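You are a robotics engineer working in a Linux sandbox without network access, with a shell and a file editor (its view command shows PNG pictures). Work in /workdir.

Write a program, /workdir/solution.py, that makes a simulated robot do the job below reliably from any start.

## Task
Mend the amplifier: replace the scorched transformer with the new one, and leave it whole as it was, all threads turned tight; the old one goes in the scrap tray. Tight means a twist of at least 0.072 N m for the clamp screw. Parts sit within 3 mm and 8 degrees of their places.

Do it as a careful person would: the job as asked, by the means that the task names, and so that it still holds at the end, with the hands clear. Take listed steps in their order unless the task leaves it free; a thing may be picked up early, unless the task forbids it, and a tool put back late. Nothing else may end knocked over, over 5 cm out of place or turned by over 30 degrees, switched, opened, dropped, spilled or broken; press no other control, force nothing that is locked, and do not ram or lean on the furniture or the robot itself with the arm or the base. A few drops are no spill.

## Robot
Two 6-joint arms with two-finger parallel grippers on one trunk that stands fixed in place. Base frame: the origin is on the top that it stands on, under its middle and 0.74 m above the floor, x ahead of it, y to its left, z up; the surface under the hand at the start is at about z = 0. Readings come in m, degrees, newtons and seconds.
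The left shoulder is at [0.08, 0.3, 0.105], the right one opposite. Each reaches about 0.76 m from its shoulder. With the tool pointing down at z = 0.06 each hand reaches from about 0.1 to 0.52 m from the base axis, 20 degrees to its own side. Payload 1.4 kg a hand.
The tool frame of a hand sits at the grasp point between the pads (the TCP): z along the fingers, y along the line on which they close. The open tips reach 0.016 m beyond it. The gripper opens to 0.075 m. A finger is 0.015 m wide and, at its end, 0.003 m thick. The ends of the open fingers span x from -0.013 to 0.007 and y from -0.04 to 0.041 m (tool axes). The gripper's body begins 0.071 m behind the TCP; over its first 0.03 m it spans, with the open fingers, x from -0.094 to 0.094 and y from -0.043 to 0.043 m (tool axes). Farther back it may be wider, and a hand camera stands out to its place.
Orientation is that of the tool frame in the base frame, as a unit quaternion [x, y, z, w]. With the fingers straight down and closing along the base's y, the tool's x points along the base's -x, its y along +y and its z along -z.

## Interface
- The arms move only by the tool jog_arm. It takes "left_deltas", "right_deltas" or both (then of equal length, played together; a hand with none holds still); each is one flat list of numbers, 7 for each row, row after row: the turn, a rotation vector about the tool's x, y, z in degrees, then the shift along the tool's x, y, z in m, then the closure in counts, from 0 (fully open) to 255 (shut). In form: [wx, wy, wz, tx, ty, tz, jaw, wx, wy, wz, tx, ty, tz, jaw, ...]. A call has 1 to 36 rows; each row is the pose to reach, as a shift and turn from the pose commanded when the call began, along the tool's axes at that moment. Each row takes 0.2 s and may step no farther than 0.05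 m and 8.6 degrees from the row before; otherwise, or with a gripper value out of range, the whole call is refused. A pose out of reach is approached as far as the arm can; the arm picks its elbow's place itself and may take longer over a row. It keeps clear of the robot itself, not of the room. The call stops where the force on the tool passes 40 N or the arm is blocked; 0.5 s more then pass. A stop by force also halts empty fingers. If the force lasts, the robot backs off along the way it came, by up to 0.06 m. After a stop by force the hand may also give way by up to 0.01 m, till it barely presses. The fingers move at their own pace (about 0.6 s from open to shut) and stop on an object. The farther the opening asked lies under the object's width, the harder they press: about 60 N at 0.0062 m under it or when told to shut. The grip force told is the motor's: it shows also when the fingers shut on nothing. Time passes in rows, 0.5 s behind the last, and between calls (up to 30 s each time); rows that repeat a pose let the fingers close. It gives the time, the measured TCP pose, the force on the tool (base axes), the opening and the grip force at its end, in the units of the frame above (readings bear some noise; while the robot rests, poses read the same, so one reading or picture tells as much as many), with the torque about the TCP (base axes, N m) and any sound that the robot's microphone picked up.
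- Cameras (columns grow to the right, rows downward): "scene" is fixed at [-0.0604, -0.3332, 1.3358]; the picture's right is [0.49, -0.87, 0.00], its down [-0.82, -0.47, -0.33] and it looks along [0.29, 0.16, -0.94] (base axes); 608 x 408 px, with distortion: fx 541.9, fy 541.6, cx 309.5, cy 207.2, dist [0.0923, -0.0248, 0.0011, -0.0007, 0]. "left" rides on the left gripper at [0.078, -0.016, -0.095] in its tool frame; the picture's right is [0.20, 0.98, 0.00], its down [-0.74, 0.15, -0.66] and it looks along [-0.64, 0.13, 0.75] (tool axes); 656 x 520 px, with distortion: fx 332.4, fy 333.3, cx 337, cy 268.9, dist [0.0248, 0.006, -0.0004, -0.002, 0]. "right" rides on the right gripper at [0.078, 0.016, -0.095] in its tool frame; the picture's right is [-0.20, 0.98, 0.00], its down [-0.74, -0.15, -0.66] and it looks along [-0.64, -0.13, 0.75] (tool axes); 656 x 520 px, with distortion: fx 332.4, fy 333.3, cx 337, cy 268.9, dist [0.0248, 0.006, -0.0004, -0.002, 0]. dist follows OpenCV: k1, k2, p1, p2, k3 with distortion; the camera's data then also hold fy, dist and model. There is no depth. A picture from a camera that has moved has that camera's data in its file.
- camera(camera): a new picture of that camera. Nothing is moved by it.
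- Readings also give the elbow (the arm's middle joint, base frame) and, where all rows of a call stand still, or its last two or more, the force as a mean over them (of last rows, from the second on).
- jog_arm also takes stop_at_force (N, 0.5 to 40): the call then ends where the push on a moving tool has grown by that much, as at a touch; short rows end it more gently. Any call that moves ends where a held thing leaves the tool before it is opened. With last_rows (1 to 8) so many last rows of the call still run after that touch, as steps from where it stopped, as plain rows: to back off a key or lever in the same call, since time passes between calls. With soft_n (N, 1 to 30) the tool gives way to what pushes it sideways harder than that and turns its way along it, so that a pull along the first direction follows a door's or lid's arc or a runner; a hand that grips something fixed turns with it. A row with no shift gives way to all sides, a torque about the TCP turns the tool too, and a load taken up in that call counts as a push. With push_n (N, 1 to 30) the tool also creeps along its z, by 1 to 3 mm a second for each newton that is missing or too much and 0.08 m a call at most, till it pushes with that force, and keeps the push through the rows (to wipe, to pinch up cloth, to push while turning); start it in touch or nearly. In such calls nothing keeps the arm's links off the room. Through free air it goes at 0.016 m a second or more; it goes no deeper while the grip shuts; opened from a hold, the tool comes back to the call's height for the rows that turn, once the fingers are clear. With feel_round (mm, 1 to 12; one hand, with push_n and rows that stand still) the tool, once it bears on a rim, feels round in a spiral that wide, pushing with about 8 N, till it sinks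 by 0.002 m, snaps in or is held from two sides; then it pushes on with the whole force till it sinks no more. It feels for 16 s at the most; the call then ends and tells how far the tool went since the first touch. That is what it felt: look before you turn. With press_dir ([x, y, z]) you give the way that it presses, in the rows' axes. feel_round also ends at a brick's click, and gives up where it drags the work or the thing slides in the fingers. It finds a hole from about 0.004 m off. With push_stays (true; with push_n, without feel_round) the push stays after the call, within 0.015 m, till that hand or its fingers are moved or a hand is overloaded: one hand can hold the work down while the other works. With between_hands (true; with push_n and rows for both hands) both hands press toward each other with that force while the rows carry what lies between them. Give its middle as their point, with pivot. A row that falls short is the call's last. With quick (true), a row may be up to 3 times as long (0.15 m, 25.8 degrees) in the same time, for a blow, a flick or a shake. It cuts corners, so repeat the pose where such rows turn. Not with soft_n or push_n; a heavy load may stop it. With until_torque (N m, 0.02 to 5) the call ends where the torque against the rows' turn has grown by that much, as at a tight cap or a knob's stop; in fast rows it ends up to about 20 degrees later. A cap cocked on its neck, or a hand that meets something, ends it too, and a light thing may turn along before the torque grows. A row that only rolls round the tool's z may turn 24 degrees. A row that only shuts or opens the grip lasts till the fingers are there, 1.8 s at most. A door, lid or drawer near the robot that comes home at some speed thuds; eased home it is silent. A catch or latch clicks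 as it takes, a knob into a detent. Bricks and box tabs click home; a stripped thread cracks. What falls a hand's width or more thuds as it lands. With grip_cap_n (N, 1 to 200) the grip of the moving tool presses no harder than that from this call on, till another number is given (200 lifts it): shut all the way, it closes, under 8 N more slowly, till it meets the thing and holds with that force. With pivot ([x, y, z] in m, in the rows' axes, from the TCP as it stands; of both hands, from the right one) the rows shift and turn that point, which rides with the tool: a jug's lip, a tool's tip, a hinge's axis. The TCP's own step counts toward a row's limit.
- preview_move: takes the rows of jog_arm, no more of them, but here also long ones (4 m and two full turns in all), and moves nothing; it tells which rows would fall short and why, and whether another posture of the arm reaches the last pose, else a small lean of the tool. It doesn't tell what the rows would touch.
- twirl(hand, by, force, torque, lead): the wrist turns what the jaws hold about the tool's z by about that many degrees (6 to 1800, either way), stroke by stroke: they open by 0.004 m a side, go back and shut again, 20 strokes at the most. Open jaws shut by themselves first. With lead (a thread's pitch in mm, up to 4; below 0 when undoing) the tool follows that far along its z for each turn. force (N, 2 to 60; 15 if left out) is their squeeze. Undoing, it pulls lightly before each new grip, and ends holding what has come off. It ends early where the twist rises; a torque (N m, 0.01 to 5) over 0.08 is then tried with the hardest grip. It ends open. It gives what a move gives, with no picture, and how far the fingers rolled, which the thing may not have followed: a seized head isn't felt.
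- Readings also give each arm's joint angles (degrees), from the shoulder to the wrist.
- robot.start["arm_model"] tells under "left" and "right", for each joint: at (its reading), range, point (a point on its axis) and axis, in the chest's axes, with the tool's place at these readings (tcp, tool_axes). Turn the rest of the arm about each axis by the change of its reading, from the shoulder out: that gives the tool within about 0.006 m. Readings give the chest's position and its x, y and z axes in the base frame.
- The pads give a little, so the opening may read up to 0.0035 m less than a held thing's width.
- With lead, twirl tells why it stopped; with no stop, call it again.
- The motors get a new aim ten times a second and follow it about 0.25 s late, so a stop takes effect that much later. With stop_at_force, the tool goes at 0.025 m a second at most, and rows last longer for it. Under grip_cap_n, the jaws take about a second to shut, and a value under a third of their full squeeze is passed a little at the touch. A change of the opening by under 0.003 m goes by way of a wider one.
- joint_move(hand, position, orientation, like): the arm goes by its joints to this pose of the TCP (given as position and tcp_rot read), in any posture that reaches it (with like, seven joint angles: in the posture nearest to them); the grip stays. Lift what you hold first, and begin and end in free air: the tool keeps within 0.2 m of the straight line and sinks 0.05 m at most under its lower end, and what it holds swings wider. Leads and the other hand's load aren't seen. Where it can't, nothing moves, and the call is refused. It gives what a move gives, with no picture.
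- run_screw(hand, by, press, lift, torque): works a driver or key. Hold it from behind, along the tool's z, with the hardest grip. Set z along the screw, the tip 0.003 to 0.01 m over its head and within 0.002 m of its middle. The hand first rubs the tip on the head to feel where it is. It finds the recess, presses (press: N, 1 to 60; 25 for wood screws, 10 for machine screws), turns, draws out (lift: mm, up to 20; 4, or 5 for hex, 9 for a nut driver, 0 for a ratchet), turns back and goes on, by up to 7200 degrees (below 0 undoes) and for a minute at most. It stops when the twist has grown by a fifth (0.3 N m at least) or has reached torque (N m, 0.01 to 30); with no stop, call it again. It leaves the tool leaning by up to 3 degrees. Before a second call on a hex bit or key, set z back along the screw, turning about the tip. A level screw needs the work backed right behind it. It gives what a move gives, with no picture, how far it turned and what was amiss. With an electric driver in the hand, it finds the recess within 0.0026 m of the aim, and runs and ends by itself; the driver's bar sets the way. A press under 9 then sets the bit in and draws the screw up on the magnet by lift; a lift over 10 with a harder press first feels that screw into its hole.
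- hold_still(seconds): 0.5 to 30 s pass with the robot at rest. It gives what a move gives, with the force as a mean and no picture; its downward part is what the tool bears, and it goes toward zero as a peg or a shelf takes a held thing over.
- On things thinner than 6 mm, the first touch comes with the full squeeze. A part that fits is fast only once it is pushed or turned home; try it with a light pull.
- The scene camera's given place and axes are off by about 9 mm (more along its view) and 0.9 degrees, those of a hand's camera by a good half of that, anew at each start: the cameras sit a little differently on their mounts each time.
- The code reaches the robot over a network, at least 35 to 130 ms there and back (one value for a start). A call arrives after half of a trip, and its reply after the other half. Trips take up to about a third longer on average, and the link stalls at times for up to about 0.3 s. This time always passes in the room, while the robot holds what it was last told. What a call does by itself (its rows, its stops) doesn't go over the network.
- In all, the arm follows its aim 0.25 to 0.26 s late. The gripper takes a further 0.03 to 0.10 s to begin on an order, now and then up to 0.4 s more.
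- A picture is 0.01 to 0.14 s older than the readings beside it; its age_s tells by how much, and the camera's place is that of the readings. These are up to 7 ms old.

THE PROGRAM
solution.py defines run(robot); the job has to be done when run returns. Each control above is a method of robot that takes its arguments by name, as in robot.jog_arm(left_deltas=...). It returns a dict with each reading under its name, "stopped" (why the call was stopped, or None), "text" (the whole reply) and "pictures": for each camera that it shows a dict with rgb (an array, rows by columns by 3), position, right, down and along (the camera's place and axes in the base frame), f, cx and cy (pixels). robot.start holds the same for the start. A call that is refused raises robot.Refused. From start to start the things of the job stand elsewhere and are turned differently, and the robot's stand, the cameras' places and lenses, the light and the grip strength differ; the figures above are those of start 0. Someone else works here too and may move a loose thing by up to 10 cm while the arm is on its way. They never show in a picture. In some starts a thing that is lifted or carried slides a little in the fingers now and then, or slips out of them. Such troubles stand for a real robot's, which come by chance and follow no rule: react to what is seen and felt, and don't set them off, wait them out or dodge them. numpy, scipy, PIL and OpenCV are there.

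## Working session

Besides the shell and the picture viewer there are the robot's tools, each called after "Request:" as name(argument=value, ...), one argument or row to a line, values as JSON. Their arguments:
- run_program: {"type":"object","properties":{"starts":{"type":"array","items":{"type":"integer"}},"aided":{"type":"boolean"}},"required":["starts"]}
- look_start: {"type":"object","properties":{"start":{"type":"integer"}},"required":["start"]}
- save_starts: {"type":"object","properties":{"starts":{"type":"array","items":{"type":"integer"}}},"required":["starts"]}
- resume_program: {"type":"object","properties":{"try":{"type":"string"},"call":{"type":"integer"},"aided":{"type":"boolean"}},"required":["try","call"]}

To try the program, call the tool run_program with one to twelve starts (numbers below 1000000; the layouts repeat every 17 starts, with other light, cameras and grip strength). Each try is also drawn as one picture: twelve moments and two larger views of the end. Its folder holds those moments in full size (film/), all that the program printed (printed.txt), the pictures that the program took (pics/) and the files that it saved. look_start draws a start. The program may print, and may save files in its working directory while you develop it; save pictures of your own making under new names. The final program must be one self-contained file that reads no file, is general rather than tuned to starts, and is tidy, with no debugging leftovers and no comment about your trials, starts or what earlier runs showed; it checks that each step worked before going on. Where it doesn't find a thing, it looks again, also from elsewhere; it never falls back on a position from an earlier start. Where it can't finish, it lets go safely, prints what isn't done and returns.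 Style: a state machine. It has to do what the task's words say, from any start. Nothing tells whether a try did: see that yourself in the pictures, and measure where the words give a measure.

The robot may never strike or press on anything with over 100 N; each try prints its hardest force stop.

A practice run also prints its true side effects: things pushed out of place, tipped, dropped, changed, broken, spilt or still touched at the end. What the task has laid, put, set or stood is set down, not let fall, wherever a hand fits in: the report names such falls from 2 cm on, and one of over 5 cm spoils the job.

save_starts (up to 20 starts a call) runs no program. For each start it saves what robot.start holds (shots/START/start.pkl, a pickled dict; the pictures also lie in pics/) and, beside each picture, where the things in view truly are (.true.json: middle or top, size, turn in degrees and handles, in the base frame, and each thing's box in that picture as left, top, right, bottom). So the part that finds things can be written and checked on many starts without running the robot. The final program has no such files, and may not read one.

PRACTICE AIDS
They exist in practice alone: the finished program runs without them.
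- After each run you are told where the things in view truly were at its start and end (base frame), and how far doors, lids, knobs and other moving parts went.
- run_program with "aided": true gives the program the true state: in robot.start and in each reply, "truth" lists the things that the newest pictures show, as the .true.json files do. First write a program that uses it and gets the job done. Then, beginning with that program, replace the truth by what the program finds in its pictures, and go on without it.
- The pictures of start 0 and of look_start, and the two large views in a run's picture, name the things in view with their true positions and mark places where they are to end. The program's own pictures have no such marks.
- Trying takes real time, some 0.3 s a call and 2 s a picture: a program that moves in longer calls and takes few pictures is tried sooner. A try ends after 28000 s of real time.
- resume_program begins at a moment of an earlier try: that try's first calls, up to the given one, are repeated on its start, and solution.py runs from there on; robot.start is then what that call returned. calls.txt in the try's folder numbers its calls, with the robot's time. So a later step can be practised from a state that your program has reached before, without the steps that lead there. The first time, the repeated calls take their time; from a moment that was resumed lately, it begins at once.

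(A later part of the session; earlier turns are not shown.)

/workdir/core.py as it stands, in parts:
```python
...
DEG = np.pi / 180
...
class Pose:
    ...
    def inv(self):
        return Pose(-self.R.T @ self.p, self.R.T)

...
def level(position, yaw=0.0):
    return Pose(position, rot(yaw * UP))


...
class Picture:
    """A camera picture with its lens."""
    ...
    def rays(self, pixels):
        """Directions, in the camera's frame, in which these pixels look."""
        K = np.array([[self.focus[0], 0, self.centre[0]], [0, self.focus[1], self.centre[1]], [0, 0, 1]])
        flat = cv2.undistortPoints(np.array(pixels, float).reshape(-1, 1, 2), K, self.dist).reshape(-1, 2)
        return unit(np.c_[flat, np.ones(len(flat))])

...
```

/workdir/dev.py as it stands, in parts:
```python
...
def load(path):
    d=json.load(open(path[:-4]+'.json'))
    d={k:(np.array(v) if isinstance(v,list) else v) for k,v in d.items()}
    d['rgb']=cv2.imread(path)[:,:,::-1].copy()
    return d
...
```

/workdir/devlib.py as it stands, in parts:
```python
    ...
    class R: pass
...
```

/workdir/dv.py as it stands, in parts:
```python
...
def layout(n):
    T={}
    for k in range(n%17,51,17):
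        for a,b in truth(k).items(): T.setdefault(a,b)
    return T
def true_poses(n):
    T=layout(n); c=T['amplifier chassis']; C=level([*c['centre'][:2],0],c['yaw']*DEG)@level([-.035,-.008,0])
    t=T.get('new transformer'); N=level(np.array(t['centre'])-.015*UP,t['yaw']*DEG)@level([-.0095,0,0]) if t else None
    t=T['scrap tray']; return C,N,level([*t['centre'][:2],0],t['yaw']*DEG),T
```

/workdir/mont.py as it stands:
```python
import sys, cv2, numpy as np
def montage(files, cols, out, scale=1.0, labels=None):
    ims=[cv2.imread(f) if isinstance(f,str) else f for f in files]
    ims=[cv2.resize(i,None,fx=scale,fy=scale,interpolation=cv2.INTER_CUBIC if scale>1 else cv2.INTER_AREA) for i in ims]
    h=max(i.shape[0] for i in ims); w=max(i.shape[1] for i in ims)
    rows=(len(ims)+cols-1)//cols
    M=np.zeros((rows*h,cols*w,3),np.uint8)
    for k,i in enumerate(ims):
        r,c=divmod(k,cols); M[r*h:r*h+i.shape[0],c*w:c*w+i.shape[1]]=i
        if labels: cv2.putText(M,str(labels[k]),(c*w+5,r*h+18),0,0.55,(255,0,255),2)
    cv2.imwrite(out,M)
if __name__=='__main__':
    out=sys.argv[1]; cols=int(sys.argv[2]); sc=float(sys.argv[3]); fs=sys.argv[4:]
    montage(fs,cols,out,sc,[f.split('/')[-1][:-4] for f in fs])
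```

View /workdir/view/a.png

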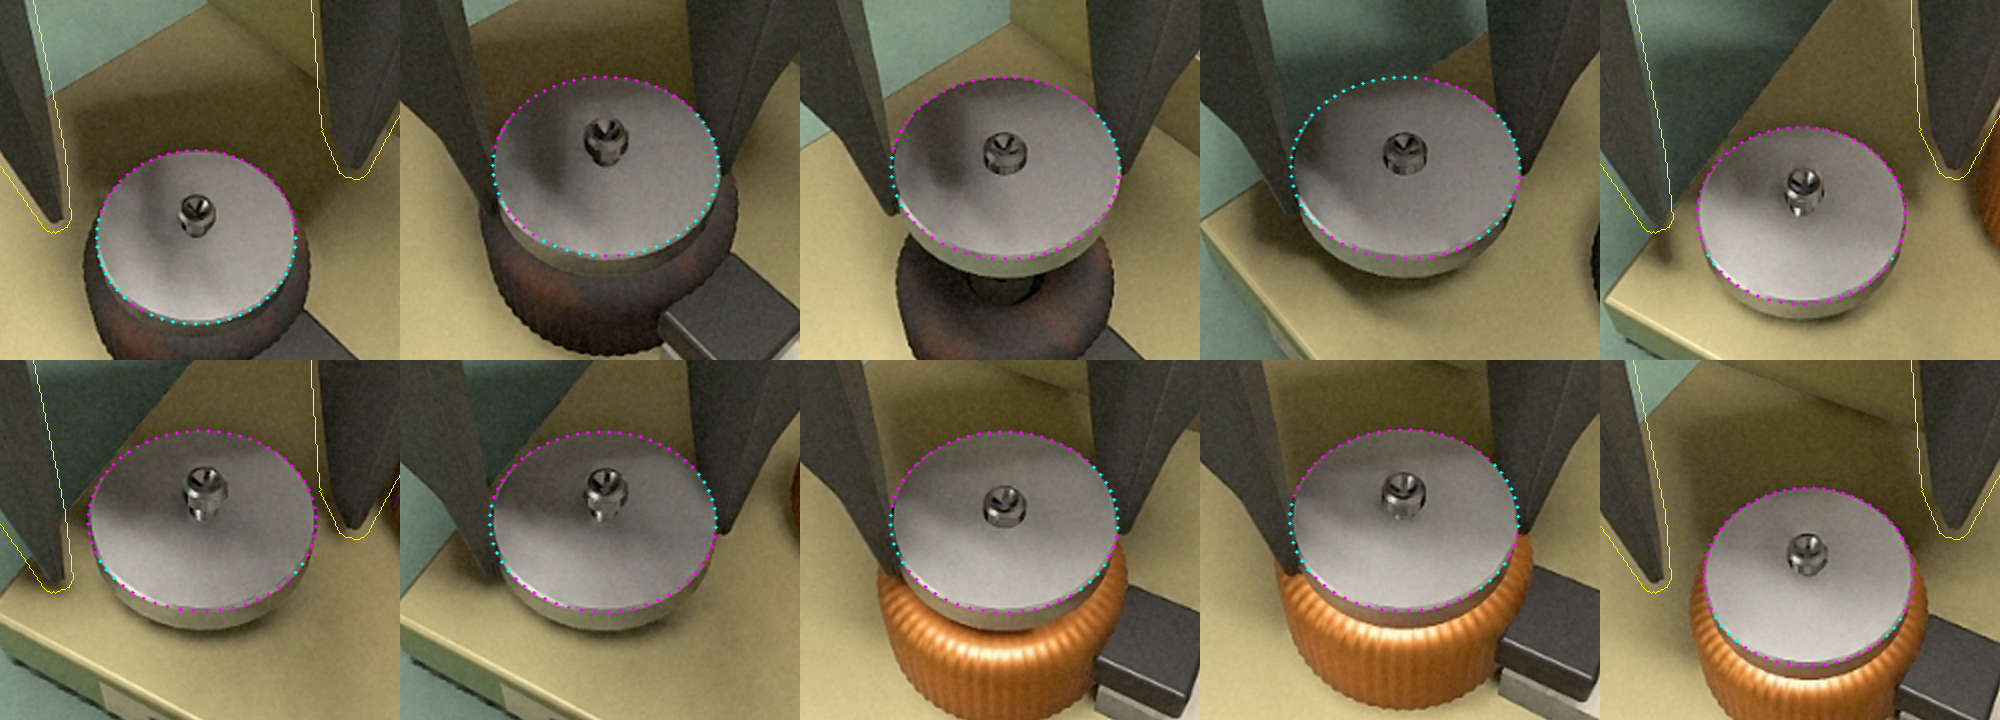

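```bash
cd /workdir && cat > r8.py <<'EOF'
from dv import *
s=pickle.load(open('shots/0/start.pkl','rb')); p=Picture(s['pictures']['scene'])
for uv,z in (((331,20),.265),((502,103),.265),((307,122),0),((462,192),0)):
    r=p.camera.R@p.rays([uv])[0]; print(p.camera.p+r*(z-p.camera.p[2])/r[2])
print(layout(0)['leaflet'])
for n in range(17):
    C,N,Y,T=true_poses(n); d=T.get('cross screwdriver')
    if d: 
        S=level(d['centre'],d['yaw']*DEG); print(n,(S.inv(N.p)[:2]*1e3).round(),end=' | ')
EOF
python3 r8.py; sed -n 1,12p runs/014_start11/printed.txt
```

```text
[0.7  0.04 0.26]
[ 0.69 -0.4   0.26]
[0.56 0.03 0.  ]
[ 0.58 -0.43  0.  ]
{'name': 'leaflet', 'centre': [0.63, -0.195, 0.133], 'size': [0.42, 0.193, 0.265], 'yaw': -90.0, 'tilt': 0, 'foot_top_z': [0.0, 0.265], 'box': [305, 18, 506, 193]}
0 [112. 161.] | 1 [37. 80.] | 2 [ 34. 112.] | 3 [ 64. 169.] | 4 [ 27. 110.] | 5 [ 30. 153.] | 6 [48. 85.] | 7 [ 7. 83.] | 8 [ 97. 274.] | 9 [-136.  321.] | 10 [ 98. 144.] | 11 [76. 73.] | 12 [29. 83.] | 13 [-78. 245.] | 14 [118. 180.] | 15 [ 49. 139.] | 16 [103.  87.] | 
```

```bash
cd /workdir && ls && cat mk && wc -l *.py && cat core.py
```

```text
G.pkl
G_a.pkl
P.pkl
V.pkl
arm.py
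core.py
dev.py
devlib.py
dv.py
exp.py
fits.pkl
fits2.pkl
lib0.py
mk
mont.py
pics
r1.py
r2.py
r3.py
r4.py
r5.py
r6.py
r7.py
r8.py
runs
shapes.py
shots
solution.py
start0
t1.py
t10.py
t2.py
t3.py
t4.py
t5.py
t6.py
t7.py
t8.py
t9.py
view
vis0.py
cat core.py shapes.py arm.py devlib.py exp.py > solution.py
   170 arm.py
   299 core.py
    11 dev.py
    45 devlib.py
    64 dv.py
    19 exp.py
    78 lib0.py
    14 mont.py
    11 r1.py
    43 r2.py
    31 r3.py
    13 r4.py
    13 r5.py
    48 r6.py
    25 r7.py
     9 r8.py
    81 shapes.py
   614 solution.py
    21 t1.py
    20 t10.py
    19 t2.py
    27 t3.py
    28 t4.py
    22 t5.py
    15 t6.py
    13 t7.py
    55 t8.py
    65 t9.py
    95 vis0.py
  1968 total
import cv2
import numpy as np
from scipy.optimize import least_squares
from scipy.spatial.transform import Rotation

MM = 1e-3
DEG = np.pi / 180
UP = np.array([0.0, 0.0, 1.0])


# --------------------------------------------------------------------------- geometry

def rot(vector):
    return cv2.Rodrigues(np.asarray(vector, float))[0]


def rotvec(matrix):
    return Rotation.from_matrix(matrix).as_rotvec()


def unit(vector):
    return vector / (np.linalg.norm(vector, axis=-1, keepdims=True) + 1e-12)


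def wrap(angle):
    return (angle + np.pi) % (2 * np.pi) - np.pi


class Pose:
    """A rigid placement: position p and rotation matrix R."""

    def __init__(self, p=(0, 0, 0), R=np.eye(3)):
        self.p, self.R = np.array(p, float), np.array(R, float)

    def __matmul__(self, other):
        return Pose(self.p + self.R @ other.p, self.R @ other.R)

    def __call__(self, points):
        return np.asarray(points, float) @ self.R.T + self.p

    @property
    def inv(self):
        return Pose(-self.R.T @ self.p, self.R.T)

    @property
    def yaw(self):
        return np.arctan2(self.R[1, 0] - self.R[0, 1], self.R[0, 0] + self.R[1, 1])

    @property
    def tilt(self):
        return np.arccos(np.clip(self.R[2, 2], -1, 1))

    def nudged(self, step):
        """Shifted by step[:3] and turned about its own origin by step[3:], in the outer axes."""
        return Pose(self.p + step[:3], rot(step[3:]) @ self.R)

    def raised(self, height):
        return Pose(self.p + height * UP, self.R)

    def minus(self, other):
        """The step that nudges `other` onto this pose."""
        return np.r_[self.p - other.p, rotvec(self.R @ other.R.T)]


def level(position, yaw=0.0):
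    return Pose(position, rot(yaw * UP))


def hand_down(position, heading, lean=0.0):
    """Fingers down and the camera looking toward `heading`; `lean` swings the fingers that way."""
    return Pose(position, rot(heading * UP) @ rot([0, -lean, 0]) @ np.diag([-1.0, 1.0, -1.0]))


class Kinematics:
    """The six turning joints of an arm, from the robot's own description of them."""

    def __init__(self, start, hand):
        model = start["arm_model"][hand]
        chest = Pose(start["chest position"], np.array(start["chest axes"]).T)
        self.joints = [i for i, (low, high) in enumerate(model["range"]) if high > low]
        self.zero = np.radians(model["at"])[self.joints]
        self.limits = np.radians(model["range"])[self.joints]
        self.points = chest(model["point"])[self.joints]
        self.axes = unit(np.array(model["axis"])[self.joints] @ chest.R.T)
        self.tool = chest @ Pose(model["tcp"], Rotation.from_matrix(np.array(model["tool_axes"]).T).as_matrix())

    def forward(self, q, jacobian=False):
        link, axes, points = Pose(), [], []
        for axis, point, angle in zip(self.axes, self.points, q - self.zero):
            axes.append(link.R @ axis)
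            points.append(link(point))
            turn = rot(axis * angle)
            link = link @ Pose(point - turn @ point, turn)
        tool = link @ self.tool
        if jacobian:
            return tool, np.hstack([np.cross(axes, tool.p - np.array(points)), axes]).T
        return tool

    def bearing(self, point):
        return np.arctan2(*(np.asarray(point)[:2] - self.points[0, :2])[::-1])

    def inverse(self, goal):
        """Joint angles for a pose, in the elbow-up posture; None if there are none."""
        q, bearing = self.zero.copy(), self.bearing(goal.p)
        heading = np.arctan2(-goal.R[0, 1], goal.R[1, 1])
        q[0] += bearing * self.axes[0, 2]
        q[5] += wrap(heading - bearing) * self.axes[5, 2]
        for _ in range(30):
            tool, J = self.forward(q, True)
            error = goal.minus(tool)
            if np.abs(error).max() < 1e-5:
                return q
            step = np.linalg.solve(J.T @ J + 1e-5 * np.eye(6), J.T @ error)
            q += step * min(1, 0.5 / np.abs(step).max())
        return None

    def room(self, q):
        """How far the nearest joint is from its stop; below zero where the pose is out of reach."""
        return -np.pi if q is None else min((q - self.limits[:, 0]).min(), (self.limits[:, 1] - q).min())


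# --------------------------------------------------------------------------- edge fitting

class Picture:
    """A camera picture with its lens."""

    def __init__(self, data):
        self.rgb = np.asarray(data["rgb"])
        self.smooth = cv2.GaussianBlur(self.rgb.astype(np.float32), (0, 0), 0.8)
        self.size = np.array(self.rgb.shape[1::-1])
        self.focus = np.array([data["f"], data.get("fy", data["f"])], float)
        self.centre = np.array([data["cx"], data["cy"]], float)
        self.dist = np.array(data.get("dist", np.zeros(5)), float)
        axes = np.array([data["right"], data["down"], data["along"]]).T
        self.camera = Pose(data["position"], Rotation.from_matrix(axes).as_matrix())
        self.hidden = np.zeros(self.rgb.shape[:2], np.uint8)

    def project(self, points):
        """Pixels of points given in the camera's frame."""
        depth = np.maximum(points[..., 2], 0.005)
        x, y = np.clip(points[..., 0] / depth, -2, 2), np.clip(points[..., 1] / depth, -2, 2)
        k1, k2, p1, p2, k3 = self.dist
        r2 = np.minimum(x * x + y * y, 2)
        gain = 1 + r2 * (k1 + r2 * (k2 + r2 * k3))
        bent = [x * gain + 2 * p1 * x * y + p2 * (r2 + 2 * x * x), y * gain + p1 * (r2 + 2 * y * y) + 2 * p2 * x * y]
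        return np.stack(bent, -1) * self.focus + self.centre

    def rays(self, pixels):
        """Directions, in the camera's frame, in which these pixels look."""
        K = np.array([[self.focus[0], 0, self.centre[0]], [0, self.focus[1], self.centre[1]], [0, 0, 1]])
        flat = cv2.undistortPoints(np.array(pixels, float).reshape(-1, 1, 2), K, self.dist).reshape(-1, 2)
        return unit(np.c_[flat, np.ones(len(flat))])

    def sample(self, pixels, image=None):
        image, pixels = self.smooth if image is None else image, pixels.astype(np.float32)
        return cv2.remap(image, pixels[..., 0], pixels[..., 1], cv2.INTER_LINEAR, borderMode=cv2.BORDER_REPLICATE)

    def shows(self, pixels):
        """Which pixels lie inside the picture and are not hidden."""
        column, row = np.moveaxis(np.clip(np.rint(pixels), 0, self.size - 1).astype(int), -1, 0)
        return ((pixels > 3) & (pixels < self.size - 4)).all(-1) & (self.hidden[row, column] == 0)

    def hide(self, points, margin=7):
        """Leave out of all fits what the convex hull of these points (camera's frame) covers."""
        hull = cv2.convexHull(np.rint(self.project(points)).astype(np.int32))
        cv2.fillConvexPoly(self.hidden, hull, 1)
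        cv2.polylines(self.hidden, [hull], True, 1, margin)


class Outline:
    """Points along the edges that a thing shows to an eye, in the thing's own frame.

    Each carries a cue: the change of log colour, from inside to outside, that marks its edge,
    and a fourth number, 1 where the edge is to be located by that colour change alone.
    """

    def __init__(self, eye):
        self.eye = eye
        self.rows = np.zeros((0, 13))

    def add(self, points, tangents, outward, cue, rounding=0.0):
        points, tangents, outward = np.broadcast_arrays(points, tangents, outward)
        cue = np.tile(cue, (len(points), 1))
        across = unit(np.cross(tangents, points - self.eye))
        across *= np.sign((across * outward).sum(1))[:, None]
        self.rows = np.vstack([self.rows, np.hstack([points + rounding * across, tangents, across, cue])])

    def line(self, a, b, outward, cue, count, rounding=0.0):
        a, b = np.array(a, float), np.array(b, float)
        share = (np.arange(count)[:, None] + 0.5) / count
        self.add(a + share * (b - a), unit(b - a), outward, cue, rounding)

    def circle(self, centre, radius, cue, count, rounding=0.0, keep=None):
        angle = np.arange(count) * 2 * np.pi / count
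        spokes = np.c_[np.cos(angle), np.sin(angle), np.zeros(count)]
        if keep is not None:
            spokes = spokes[keep(spokes)]
        self.add(centre + radius * spokes, np.cross(UP, spokes), spokes, cue, rounding)


def find_edges(picture, rows, pose, reach):
    """Search across each outline point for its edge. Gives pixels, normals and which were found."""
    points = pose(rows[:, :3])
    pixels = picture.project(points)
    along = unit(picture.project(points + 1e-4 * rows[:, 3:6] @ pose.R.T) - pixels)
    normals = along[:, ::-1] * [-1, 1]
    normals *= np.sign(((picture.project(points + 1e-4 * rows[:, 6:9] @ pose.R.T) - pixels) * normals).sum(1))[:, None]
    steps = np.arange(-reach - 3, reach + 4.0)
    path = pixels[:, None] + steps[:, None] * normals[:, None]
    profile = sum(picture.sample(path + k * along[:, None]) for k in (-1.5, 0, 1.5)) / 3
    change, cue = profile[:, 2:] - profile[:, :-2], rows[:, None, 9:12]
    slope = np.where(rows[:, 12:] > 0, 2 * (change * unit(cue)).sum(2), np.linalg.norm(change, axis=2))
    before, here, after = slope[:, 1:-3], slope[:, 2:-2], slope[:, 3:-1]
    logs = np.log(profile + 10)
    match = ((logs[:, 6:] - logs[:, :-6]) * cue).sum(2)
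    usable = (here >= before) & (here >= after) & (here > 6) & (match > 0.5) & picture.shows(path[:, 3:-3])
    score = usable * np.sqrt(np.abs(here)) * np.minimum(match, 2) * np.exp(-0.5 * (steps[3:-3] / reach) ** 2)
    best = np.arange(len(rows)), score.argmax(1)
    bend = np.minimum(before[best] - 2 * here[best] + after[best], -1e-6)
    offset = steps[3:-3][best[1]] + np.clip(0.5 * (before[best] - after[best]) / bend, -1, 1)
    seen = (points[:, 2] > 0.02) & picture.shows(pixels)
    return pixels + offset[:, None] * normals, normals, seen & (score[best] > 0), seen


class Fit:
    """The pose of a thing that best lays its outline on the edges in one or more pictures.

    `views` pairs each picture with its camera's pose in the frame that the thing's pose is wanted in.
    `spread` holds how far (three shifts, three turns) the guess may be off.
    """

    def __init__(self, views, shape, guess, spread, reaches=(12, 8, 5, 3, 3), start=None):
        pose, prior = start or guess, np.diag(1 / np.square(spread))
        for reach in reaches:
            matches, self.shown = [], 0
            for picture, camera in views:
                rows = shape(pose.inv(camera.p)).rows
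                hits, normals, found, seen = find_edges(picture, rows, camera.inv @ pose, reach)
                matches.append((picture, camera.inv, rows[found, :3], hits[found], normals[found]))
                self.shown += seen.sum()
            for sweep in range(5):
                misses, J = self._misses(matches, pose)
                weights = 1 / (1 + (misses / max(0.6, 0.4 * reach * 0.7 ** sweep)) ** 2) ** 2
                self.information = J.T @ (J * weights[:, None])
                pull = J.T @ (weights * misses) + prior @ pose.minus(guess)
                pose = pose.nudged(-np.linalg.solve(self.information + prior, pull))
        self.pose = pose
        self.hits = int((np.abs(misses) < 1.2).sum())
        self.share = self.hits / max(self.shown, 1)

    @staticmethod
    def _misses(matches, pose):
        misses, J = [], []
        for picture, to_camera, points, hits, normals in matches:
            arms = points @ pose.R.T
            shifted = to_camera(arms + pose.p + 1e-6 * np.vstack([np.zeros(3), np.eye(3)])[:, None])
            miss = ((picture.project(shifted) - hits) * normals).sum(2)
            gradient = (miss[1:] - miss[0]).T * 1e6
            misses.append(miss[0])
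            J.append(np.hstack([gradient, np.cross(arms, gradient)]))
        return np.concatenate(misses), np.vstack(J)


def spread(shift, turn):
    return np.r_[np.full(3, shift), np.full(3, turn)]


# --------------------------------------------------------------------------- shapes

TO_BRIGHTER = np.array([2.2, 2.2, 2.2, 0])
BRASS_TO_MAT = np.array([-10.0, 10.0, 0.0, 1])
BOARD_TO_BRASS = np.array([5.0, -5.0, 0.0, 0])
TO_BLUE = np.array([-3.3, 0.0, 3.3, 0])
STEEL_TO_DARKER = np.array([0.0, 0.0, -3.3, 0])

# A finger's silhouette in the hand camera: from the far edge round the tip to the back.
# Tool axes, with y counted outward from the gripping face.
FINGER_CORNERS = MM * np.array([
    [[-43.68, 2.08, -27.22], [-5.83, -0.26, 14.29], [5.5, 0.17, 15.56],
     [6.6, 2.67, 15.64], [6.37, 7.63, -11.23], [6.43, 18.51, -37.44]],
    [[-44.06, 1.39, -26.9], [-9.03, -0.7, 11.86], [4.72, -0.34, 16.66],
     [6.15, 2.22, 16.18], [6.27, 7.12, -11.57], [6.15, 18.12, -37.65]]])
FINGER_ROOT = MM * np.array([[-72, 0, -52], [-72, 32, -52], [8, 26, -52], [8, 0, -52]])
PALM = MM * np.array([[x, y, z] for x in (-90, 8) for y in (-70, 70) for z in (-62, -100)])
TIP = 17.1 * MM


def finger_corners(opening, corners=FINGER_CORNERS):
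    return [finger * [1, side, 1] + [0, side * opening / 2, 0] for finger, side in zip(corners, (-1, 1))]


def finger_outline(eye, opening):
    outline = Outline(eye)
    for corners in finger_corners(opening):
        for a, b, count in zip(corners, corners[1:], (24, 6, 2, 14, 20)):
            across = np.cross(b - a, a - eye)
            outward = across * np.sign(across @ (a - corners.mean(0)))
            outline.line(a + 0.1 * (b - a), b - 0.1 * (b - a), outward, TO_BRIGHTER, count)
    return outline
```

```bash
cd /workdir && cat shapes.py && cat arm.py
```

```text
# The amplifier's frame: origin on the bench under the post, x toward the socket, y toward the wall.
DECK = 22 * MM
DISC_TOP = 60 * MM


def chassis_outline(eye, with_disc=False):
    outline = Outline(eye / MM)
    x, y = outline.eye[:2]
    if x > -90:
        outline.line([-93.1, -72, 20.7], [-93.1, 86, 20.7], [-1, 0, 1], BRASS_TO_MAT, 40, 1.76)
    if x < 160:
        outline.line([163.1, -72, 20.7], [163.1, 86, 20.7], [1, 0, 1], BRASS_TO_MAT, 40, 1.76)
    if y > -72:
        outline.line([-90, -75.2, 20.7], [160, -75.2, 20.7], [0, -1, 1], BRASS_TO_MAT, 60, 1.76)
    if y < 80:
        outline.line([-90, 91.4, 61.6], [160, 91.4, 61.6], [0, 1, 1], BRASS_TO_MAT, 60, 1.54)
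        outline.line([-93.5, 91.4, 28], [-93.5, 91.4, 58], [-1, 0, 0], BRASS_TO_MAT, 8, 1.54)
        outline.line([163.5, 91.4, 28], [163.5, 91.4, 58], [1, 0, 0], BRASS_TO_MAT, 8, 1.54)
    for a, b, outward, count in (([70, -60], [70, 76], [-1, 0], 40), ([155, -60], [155, 76], [1, 0], 40),
                                 ([72, -62], [153, -62], [0, -1], 26), ([72, 78], [153, 78], [0, 1], 26)):
        height = 22.8 if (outline.eye[:2] - a) @ outward > 0 else 26.1
        outline.line([*a, height], [*b, height], [*outward, 0], BOARD_TO_BRASS, count)
    for centre, radius, count in (([103, 53, 58.8], 9.4, 20), ([135, 53, 58.8], 9.4, 20),
                                  ([137, 8, 40.6], 4.6, 12), ([137, -12, 40.6], 4.6, 12)):
        outline.circle(centre, radius, TO_BLUE, count)
    if with_disc:
        outline.circle([0, 0, 60], 23.67, STEEL_TO_DARKER, 40)
    outline.rows[:, :3] *= MM
    return outline


# A transformer's frame: origin in the middle of its underside, x toward its plug.
PLUG = np.array([[26, -9.7, 13.5], [46.6, 9.7, 21.8]])
FROM_ORANGE = np.array([-5.0, 5.0, 0.0, 1])
FROM_BLACK = np.array([3.0, 3.0, 0.0, 0])


def box_edges(low, high):
    """Each edge of a box: its ends and the normals of the two faces that meet there."""
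    for along in range(3):
        for signs in ((-1, -1), (-1, 1), (1, -1), (1, 1)):
            normals = np.delete(np.eye(3), along, 0) * np.array(signs)[:, None]
            middle = (low + high) / 2 + normals.sum(0) * (high - low) / 2
            half = np.eye(3)[along] * (high - low) / 2
            yield middle - half, middle + half, normals


def transformer_outline(eye, cue=FROM_ORANGE):
    outline = Outline(eye / MM)
    eye = outline.eye
    for height, rounding, side in ((23, 7, 1), (5, 5, -1)):
        outline.circle([0, 0, height], 29 - rounding, cue, 72, rounding,
                       lambda spokes: side * (29 - spokes @ eye) * (eye[2] - height) > 0)
    for side in (-1, 1):
        spoke = rot(UP * side * np.arccos(min(1, 29 / np.hypot(*eye[:2])))) @ unit(eye * [1, 1, 0])
        outline.line(29 * spoke + 5 * UP, 29 * spoke + 23 * UP, spoke, cue, 6)
    ring_rows = len(outline.rows)
    for a, b, normals in box_edges(*PLUG):
        if np.prod(normals @ (eye - a)) < 0:
            outline.line(a, b, normals.sum(0), FROM_BLACK, int(np.linalg.norm(b - a) / 1.7), 1.2)
    points = outline.rows[:, None, :3]
    sight = points + unit(eye - points) * np.arange(0, 70, 1.5)[:, None]
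    in_plug = ((sight > PLUG[0] - 3) & (sight < PLUG[1] + 3)).all(2)
    in_ring = np.hypot(np.maximum(np.hypot(sight[..., 0], sight[..., 1]) - 22, 0),
                       np.maximum(np.abs(sight[..., 2] - 14) - 9, 0)) < 8.5
    outline.rows = outline.rows[~np.vstack([in_plug[:ring_rows], in_ring[ring_rows:]]).any(1)]
    outline.rows[:, :3] *= MM
    return outline


def disc_outline(eye):
    outline = Outline(eye)
    outline.circle([0, 0, 0], 23.67 * MM, STEEL_TO_DARKER, 60)
    return outline


def cylinder(radius, low, high):
    angles = np.arange(16) * np.pi / 8
    return MM * np.array([[radius * np.cos(a), radius * np.sin(a), z] for a in angles for z in (low, high)])


# --------------------------------------------------------------------------- the arm

FULL_OPENING = 0.075
SHUT = 255
PLAY = np.array([0.12, 0.02, 0.02, 0.04, 0.04, 0.04]) * DEG
SAG = np.array([0.0, -0.8, 0.8, -3.9, -3.0, 0.0]) * DEG
FINGERS_FROM_TCP = Pose(MM * np.array([0.4, 0.55, -2.5]))


def jaw_for(opening):
    return float(np.clip(SHUT * (1 - opening / FULL_OPENING), 0, SHUT))


class Arm:
    """The working arm, with a running estimate of where its fingers truly are.

    The joints' readings are off by unknown amounts. A Kalman filter learns these from pictures of the
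    amplifier. Its state: six joint offsets, six numbers of slack that fade as the arm moves on, and
    the amplifier's x, y and yaw.
    """

    SLACK = spread(0.7 * MM, 0.15 * DEG)

    def __init__(self, robot, hand):
        self.robot, self.hand = robot, hand
        self.kinematics = Kinematics(robot.start, hand)
        self.state = np.zeros(15)
        self.doubt = np.diag(np.r_[np.array([0.4, 0.7, 0.7, 1.5, 2.5, 3.0]) * DEG, self.SLACK, 1, 1, 1] ** 2)
        self.jaw, self.q, self.play = 0.0, None, np.zeros(6)
        self.note(robot.start)
        self.mount = self.read.inv @ Picture(robot.start["pictures"][hand]).camera

    def note(self, reply):
        """Take in the readings of a reply."""
        self.reply = reply
        self.read = Pose(reply[self.hand + "_position"], Rotation.from_quat(reply[self.hand + "_tcp_rot"]).as_matrix())
        self.opening = reply[self.hand + "_width"]
        self.force = np.array(reply[self.hand + "_ft_force"])
        q = self.kinematics.inverse(self.read)
        if self.q is not None:
            self.play = np.clip(self.play - (q - self.q), -PLAY, PLAY)
            kept = np.ones(15)
            kept[6:12] = 0.95 * np.exp(-np.abs(q - self.q).max() / (25 * DEG))
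            self.state *= kept
            self.doubt = self.doubt * np.outer(kept, kept)
            self.doubt[6:12, 6:12] += np.diag((1 - kept[6:12] ** 2) * self.SLACK ** 2)
        self.q = q
        return reply

    def _true(self, q, state, play):
        sag = SAG * self.kinematics.forward(q, True)[1][2]
        return (self.kinematics.forward(q + state[:6] + play + sag) @ FINGERS_FROM_TCP).nudged(state[6:12])

    @property
    def pose(self):
        """Where the fingers are believed to be."""
        return self._true(self.q, self.state, self.play)

    @property
    def chassis(self):
        return level([*self.state[12:14], 0], self.state[14])

    def joints_for(self, goal):
        """The joint readings at which the fingers would truly be at this pose."""
        aim = self.read @ self.pose.inv @ goal
        for _ in range(3):
            q = self.kinematics.inverse(aim)
            if q is None:
                return None
            aim = aim.nudged(goal.minus(self._true(q, self.state, np.clip(self.play - (q - self.q), -PLAY, PLAY))))
        return self.kinematics.inverse(aim)

    def room(self, goal):
        return self.kinematics.room(self.joints_for(goal))

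    def play_rows(self, aims, **options):
        """Run through these poses, given as the readings to reach."""
        for first in range(0, len(aims), 36):
            rows = []
            for aim in aims[first:first + 36]:
                step = self.read.inv @ aim
                rows += [*np.degrees(rotvec(step.R)), *step.p, self.jaw]
            reply = self.note(self.robot.jog_arm(**{self.hand + "_deltas": [float(v) for v in rows]}, **options))
            if reply["stopped"]:
                break
        return reply

    def move(self, goal, pace=0.02, rests=0, **options):
        """Go straight to a pose, by `pace` metres a row."""
        q = self.joints_for(goal)
        if q is None:
            raise Trouble("a pose is out of the arm's reach")
        step = self.kinematics.forward(q).minus(self.read)
        count = int(max(np.linalg.norm(step[:3]) / pace, np.linalg.norm(step[3:]) / (7 * DEG))) + 1
        shares = [*np.arange(1, count + 1) / count, *[1] * rests]
        return self.play_rows([self.read.nudged(step * share) for share in shares], **options)

    def swing(self, goal):
        """Go to a pose by the joints, which keeps every row within their ranges."""
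        q = self.joints_for(goal)
        if self.kinematics.room(q) < 0:
            raise Trouble("a pose is out of the arm's reach")
        fine = [self.kinematics.forward(self.q + share * (q - self.q)) for share in np.linspace(0, 1, 11)]
        steps = np.array([b.minus(a) for a, b in zip(fine, fine[1:])])
        count = int(10 * max(np.linalg.norm(steps[:, :3], axis=1).max() / 0.03,
                             np.linalg.norm(steps[:, 3:], axis=1).max() / (7 * DEG))) + 1
        shares = np.arange(1, count + 1) / count
        return self.play_rows([self.kinematics.forward(self.q + share * (q - self.q)) for share in shares])

    def follow(self, goals, **options):
        """Run through these poses of the fingers, one to a row."""
        return self.play_rows([self.kinematics.forward(self.joints_for(goal)) for goal in goals], **options)

    def grip(self, opening, **options):
        self.jaw = jaw_for(opening)
        return self.play_rows([self.read], **options)

    def look(self):
        """A picture from the hand's camera, with the fingers masked and the camera's believed pose."""
        reply = self.robot.camera(camera=self.hand)
        picture = Picture(reply["pictures"][self.hand])
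        picture.camera = self.pose @ self.mount
        to_camera = self.mount.inv
        for corners, root in zip(finger_corners(self.opening), finger_corners(self.opening, [FINGER_ROOT] * 2)):
            picture.hide(to_camera(corners[:5]))
            picture.hide(to_camera(np.vstack([corners[[0, 4, 5]], root])))
        picture.hide(to_camera(PALM))
        return picture

    def find_mount(self, pictures):
        """Measure how the camera sits on the hand from the outline of the open fingers."""
        picture, to_camera = pictures[0], self.mount.inv
        rows = finger_outline(self.mount.p, self.opening).rows
        pixels = picture.project(to_camera(rows[:, :3]))
        normals = unit(picture.project(to_camera(rows[:, :3] + 1e-4 * rows[:, 6:9])) - pixels)
        grid = np.stack(np.meshgrid(np.arange(-15, 15.1), np.arange(-15, 15.1), np.arange(-24, 25, 3)), -1).reshape(-1, 3) * MM
        pixels = picture.project(to_camera(rows[:, :3]) + grid[:, None])
        score = 0
        for picture in pictures:
            shade = np.log(cv2.GaussianBlur(picture.smooth.mean(2), (0, 0), 1.5) + 10)
            rise = picture.sample(pixels + 2 * normals, shade) - picture.sample(pixels - 2 * normals, shade)
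            score = score + np.clip(rise, -0.15, 0.15).sum(1)
        fit = Fit([(picture, self.mount) for picture in pictures], lambda eye: finger_outline(eye, self.opening),
                  Pose(), spread(0.03, 0.15 * DEG), (6, 4, 3, 3), Pose(self.mount.R @ grid[score.argmax()]))
        if fit.share > 0.7:
            self.mount = fit.pose.inv @ self.mount
        return fit.share > 0.7

    def learn(self, picture, fit):
        """Update the filter with a fit of the amplifier in a picture just taken."""
        seen = picture.camera.inv @ fit.pose

        def surprise(state):
            return (self._true(self.q, state, self.play) @ self.mount @ seen).minus(level([*state[12:14], 0], state[14]))

        miss = surprise(self.state)
        H = np.array([surprise(self.state + 1e-5 * axis) - miss for axis in np.eye(15)]).T * 1e5
        noise = np.linalg.inv(fit.information + np.eye(6)) + np.diag(spread(0.1 * MM, 0.03 * DEG) ** 2)
        expected = H @ self.doubt @ H.T + noise
        gain = self.doubt @ H.T @ np.linalg.inv(expected)
        self.state -= gain @ miss
        self.doubt -= gain @ expected @ gain.T
        picture.camera = self.pose @ self.mount
        return miss


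class Trouble(Exception):
    """A step cannot go on as planned."""
```

```bash
cd /workdir && cat devlib.py && cat dv.py && cat r6.py && cat exp.py
```

```text
import pickle, os, json
np.set_printoptions(precision=2, suppress=True, linewidth=200)
LOGF = open('log.txt', 'w')
def log(*a): print(*a, file=LOGF, flush=True)
SC = np.array([1e3]*3+[57.296]*3)
def sight(a, disc=True, reaches=(8,5,3,3), tag=''):
    pic = a.look()
    fit = Fit([(pic, pic.camera)], lambda e: chassis_outline(e, disc), a.chassis, spread(.02, 3*DEG), reaches)
    miss = a.learn(pic, fit)
    rel = a.chassis.inv @ a.pose
    log(' sight', tag, fit.hits, round(fit.share,2), 'miss', miss*SC, 'tip', rel([0,0,TIP])*1e3, 'axis', rel.R[:2,2]*57.3)
    return pic
def settle(a, goal, tol=.5*MM, n=5, disc=True):
    for i in range(n):
        a.move(goal(), rests=1); sight(a, disc)
        e = goal().minus(a.pose)
        if np.linalg.norm(e[:3]) < tol and np.linalg.norm(e[3:]) < .7*DEG: break
def brief(r):
    return ' | '.join(l for l in r['text'].split('\n') if not l.startswith(('left_','chest','right_elbow','right_joint','right_tcp','right joints')))
def save(a, name='arm.pkl'):
    pickle.dump({k: (v if not isinstance(v, Pose) else (v.p, v.R)) for k, v in a.__dict__.items() if k in ('state','doubt','jaw','q','play','mount')}, open(name, 'wb'))
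def restore(robot, path, start):
    now = robot.start
    class R: pass
    r = R(); r.start = pickle.load(open(f'/workdir/shots/{start}/start.pkl', 'rb'))
    a = Arm(r, 'right'); a.robot = robot
    d = pickle.load(open(path, 'rb')); d['mount'] = Pose(*d['mount']); a.__dict__.update(d)
    a.note(robot.hold_still(seconds=.5)); return a
def begin(robot):
    a = Arm(robot, 'right'); pic = Picture(robot.start['pictures']['right']); nom = a.mount
    log('mount', a.find_mount([pic]), a.mount.minus(nom)*SC)
    T = {t['name']: t for t in robot.start['truth']}
    a.state[12:] = [*T['clamp disc']['centre'][:2], T['amplifier chassis']['yaw']*DEG]
    c = a.chassis.p; b = a.kinematics.bearing(c)
    a.swing(hand_down(c+.13*UP, b-.5, .1)); sight(a, reaches=(30,20,12,8,5,3,3))
    a.swing(hand_down(c+.12*UP, b+.6, 0)); sight(a, reaches=(20,12,8,5,3,3))
    a.swing(hand_down(c+.10*UP, b, 0)); sight(a)
    log('offsets', a.state[:6]*57.3, a.state[12:14]*1e3, a.state[14]*57.3)
    return a, b, T
def things(robot, *keys):
    return [(t['name'],t['centre'], t['yaw'], t['tilt']) for t in robot.camera(camera='right')['truth'] if any(k in t['name'] for k in keys)]
def keep(pic, a, name):
    cv2.imwrite(name+'.png', pic.rgb[::-1,::-1,::-1])
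    pickle.dump(dict(rgb=pic.rgb, focus=pic.focus, centre=pic.centre, dist=pic.dist, hidden=pic.hidden, cam=(pic.camera.p,pic.camera.R), hand=(a.pose.p,a.pose.R), chassis=(a.chassis.p,a.chassis.R), opening=a.opening), open(name+'.pkl','wb'))
import pickle, glob, os, sys
exec(open('/workdir/core.py').read()); exec(open('/workdir/shapes.py').read())
from mont import montage
np.set_printoptions(precision=2, suppress=True, linewidth=200)
SC = np.array([1e3]*3+[57.296]*3)
def kload(f):
    d=pickle.load(open(f,'rb')); p=Picture.__new__(Picture)
    p.rgb=d['rgb'] if 'rgb' in d else cv2.imread(f[:-4]+'.png')[::-1,::-1,::-1].copy()
    p.smooth=cv2.GaussianBlur(p.rgb.astype(np.float32),(0,0),.8); p.size=np.array(p.rgb.shape[1::-1])
    p.focus,p.centre,p.dist,p.hidden=d['focus'],d['centre'],d['dist'],d['hidden']; p.camera=Pose(*d['cam']); p.hand=Pose(*d['hand']); p.chassis=Pose(*d['chassis']); p.opening=d['opening']; p.name=os.path.basename(f)[:-4]
    return p
def draw(pic,items,s=2.,box=None):
    im=(255*(pic.rgb[:,:,::-1]/255.)**.75).astype(np.uint8)
    im=cv2.resize(im,None,fx=s,fy=s,interpolation=cv2.INTER_CUBIC)
    cs,_=cv2.findContours(pic.hidden,cv2.RETR_LIST,1); cv2.drawContours(im,[(c*s).astype(int) for c in cs],-1,(0,255,255),1)
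    for shp,pose in items:
        pose=pic.camera.inv@pose
        rows=shp(pose.inv.p).rows; hit,n,ok,seen=find_edges(pic,rows,pose,3)
        uv=pic.project(pose(rows[:,:3])); ok&=np.linalg.norm(hit-uv,axis=1)<1.2
        for p,o,z in zip(uv,ok,seen):
            if z: cv2.circle(im,tuple(int(round(v*16)) for v in (p+.5)*s-.5),20,(255,0,255) if o else (255,255,0),-1,cv2.LINE_AA,4)
    im=im[::-1,::-1]
    if box: im=im[int(box[1]*s):int(box[3]*s),int(box[0]*s):int(box[2]*s)]
    return im.copy()
def dims_ba(pics,poses,make,G,free,free_pose=True,it=6,reach=(5,4,3,3,3,3),prior=3.):
    G=dict(G); poses=list(poses)
    for k in range(it):
        sh=make(G)
        if free_pose: poses=[Fit([(p,p.camera)],sh,q,spread(.02,20*DEG),(reach[k],3)).pose for p,q in zip(pics,poses)]
        A=np.eye(len(free))/prior**2; b=np.zeros(len(free)); tot=[]
        for p,q in zip(pics,poses):
            rel=p.camera.inv@q; eye=rel.inv.p; rows=sh(eye).rows
            hit,n,ok,seen=find_edges(p,rows,rel,reach[k])
            if ok.sum()<8: continue
            m,Jp=Fit._misses([(p,p.camera.inv,rows[ok,:3],hit[ok],n[ok])],q); w=1/(1+(m/1.)**2)**2
            Jd=[]
            for f in free:
                r2=make({**G,f:G[f]+1e-5})(eye).rows
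                Jd.append((Fit._misses([(p,p.camera.inv,r2[ok,:3],hit[ok],n[ok])],q)[0]-m)*1e5 if len(r2)==len(rows) else 0*m)
            Jd=np.array(Jd).T
            if free_pose:
                P=Jp@np.linalg.solve(Jp.T@(Jp*w[:,None])+np.eye(6),(Jp*w[:,None]).T); Jd=Jd-P@Jd; m=m-P@m
            A+=Jd.T@(Jd*w[:,None]); b+=Jd.T@(w*m); tot+=list(m)
        d=-np.linalg.solve(A,b)
        for f,v in zip(free,d): G[f]+=v
        print(k,len(tot),'med',np.median(np.abs(tot)).round(3))
    print({f:(round(G[f],2),round(s,2)) for f,s in zip(free,np.sqrt(np.diag(np.linalg.inv(A))))})
    return G,poses
import json
def truth(n):
    T={}
    for c in ('scene','right','left'):
        d=json.load(open(f'/workdir/shots/{n}/pics/000_{c}.true.json'))
        for t in (d if isinstance(d,list) else d['things']): T.setdefault(t['name'],t)
    return T
def layout(n):
    T={}
    for k in range(n%17,51,17):
        for a,b in truth(k).items(): T.setdefault(a,b)
    return T
def true_poses(n):
    T=layout(n); c=T['amplifier chassis']; C=level([*c['centre'][:2],0],c['yaw']*DEG)@level([-.035,-.008,0])
    t=T.get('new transformer'); N=level(np.array(t['centre'])-.015*UP,t['yaw']*DEG)@level([-.0095,0,0]) if t else None
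    t=T['scrap tray']; return C,N,level([*t['centre'][:2],0],t['yaw']*DEG),T
from dv import *
import copy
def bare(p):
    q=copy.copy(p); q.hidden=np.zeros_like(p.hidden); return q
def make(G):
    def f(eye, cue=FROM_ORANGE):
        outline = Outline(eye / MM); eye = outline.eye
        PL=np.array([[26,-G['pw'],G['pz0']],[G['px'],G['pw'],G['pz1']]])
        for height, rounding, side in ((30-G['rt'], G['rt'], 1), (G['rb'], G['rb'], -1)):
            outline.circle([0, 0, height], G['R'] - rounding, cue, 72, rounding,
                           lambda spokes: side * (29 - spokes @ eye) * (eye[2] - height) > 0)
        for side in (-1, 1):
            spoke = rot(UP * side * np.arccos(min(1, 29 / np.hypot(*eye[:2])))) @ unit(eye * [1, 1, 0])
            outline.line(G['R'] * spoke + 5 * UP, G['R'] * spoke + 23 * UP, spoke, cue, 6)
        if G['hole']: outline.circle([0,0,G['hz']],G['hr'],np.array([2.5,2.5,2.5,0]),30,keep=lambda s:s@unit(eye*[1,1,0])>G['keep'])
        ring_rows = len(outline.rows)
        for a, b, normals in box_edges(*PL):
            facing=normals @ unit(eye - (a+b)/2) - .3*(normals[:,2]==0)*(a[2]==b[2])
            if np.prod(facing) < 0:
                outline.line(a, b, normals.sum(0), FROM_BLACK, int(np.linalg.norm(b - a) / 1.7), 1.2)
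        points = outline.rows[:, None, :3]
        sight = points + unit(eye - points) * np.arange(0, 70, 1.5)[:, None]
        in_plug = ((sight > PLUG[0] - 3) & (sight < PLUG[1] + 3)).all(2)
        in_ring = np.hypot(np.maximum(np.hypot(sight[..., 0], sight[..., 1]) - 22, 0), np.maximum(np.abs(sight[..., 2] - 14) - 9, 0)) < 8.5
        outline.rows = outline.rows[~np.vstack([in_plug[:ring_rows], in_ring[ring_rows:]]).any(1)]
        outline.rows[:, :3] *= MM
        return outline
    return f
if __name__=='__main__':
    A=[kload(f) for f in sorted(glob.glob('runs/010_start11/k*new.pkl'))]; B=[kload(f) for f in sorted(glob.glob('runs/011_start11/k*.pkl'))]
    pics=A+B[:2]+[bare(p) for p in (B[3],B[4],B[17],B[18])]+[B[19]]
    g=level([.3685,-.4178,.009],41.5*DEG); ref=[g]*11+[p.chassis.raised(DECK) for p in pics[11:]]
    G=dict(R=29,rt=7,rb=5,pw=9.7,px=46.6,pz0=13.5,pz1=21.8,hole=0,hz=29,hr=12.5,keep=-.1)
    def rep(G):
        for p,r in zip(pics,ref):
            f=Fit([(p,p.camera)],make(G),r,spread(.01,15*DEG),(6,4,3,3,3)); print(p.name,f.hits,f.shown,f.pose.minus(r)*SC)
    rep(G)
    # dimensions with tilt and height held at the truth
    import dv
    def ba(G,free):
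        poses=ref
        for k in range(4):
            poses=[Fit([(p,p.camera)],make(G),r,np.r_[.01,.01,.0002,.1*DEG,.1*DEG,3*DEG],(4,3,3),q).pose for p,r,q in zip(pics,ref,poses)]
            G,_=dims_ba(pics,poses,make,G,free,False,it=1,reach=(4,))
        return G,poses
    G['hole']=1
    G,poses=ba(G,['R','rt','rb','pw','px','pz0','pz1','hz','hr']); rep(G)
    montage([draw(pics[i],[(make(G),poses[i])],2,(200,170,450,430)) for i in (1,3,4,6,10,11,12,13)],4,'view/a.png')

def run(robot):
    a = restore(robot, '/workdir/runs/013_start11/arm.pkl', 11)
    b = a.kinematics.bearing(a.chassis.p)
    at = lambda z, h: hand_down(a.chassis.p+(DISC_TOP+TIP+z)*UP, b+h*DEG)
    z = .0007
    hd = lambda: round((np.arctan2(-a.read.R[0,1], a.read.R[1,1])-b)/DEG,1)
    def go(h0):
        h = hd()
        a.follow([at(z+.001, h+(h0-h)*u) for u in np.arange(1,10)/9], quick=True)
        sight(a); settle(a, lambda: at(z, h0), n=2, tol=.6*MM)
    go(45)
    for ut in (.075, .1, .14, .2, .3):
        r = a.grip(0, grip_cap_n=200); log('shut', brief(r))
        r = a.follow([at(z, 45-90*u) for u in np.arange(1,31)/30], until_torque=ut); log('turned', ut, hd(), brief(r))
        r = a.note(robot.hold_still(seconds=1)); log(brief(r))
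        r = a.grip(.018); log(things(robot, 'clamp'))
        go(45)
    r = a.note(robot.twirl(hand='right', by=60, force=60, torque=.1, lead=.8)); log(brief(r)); log(things(robot, 'clamp'))
```

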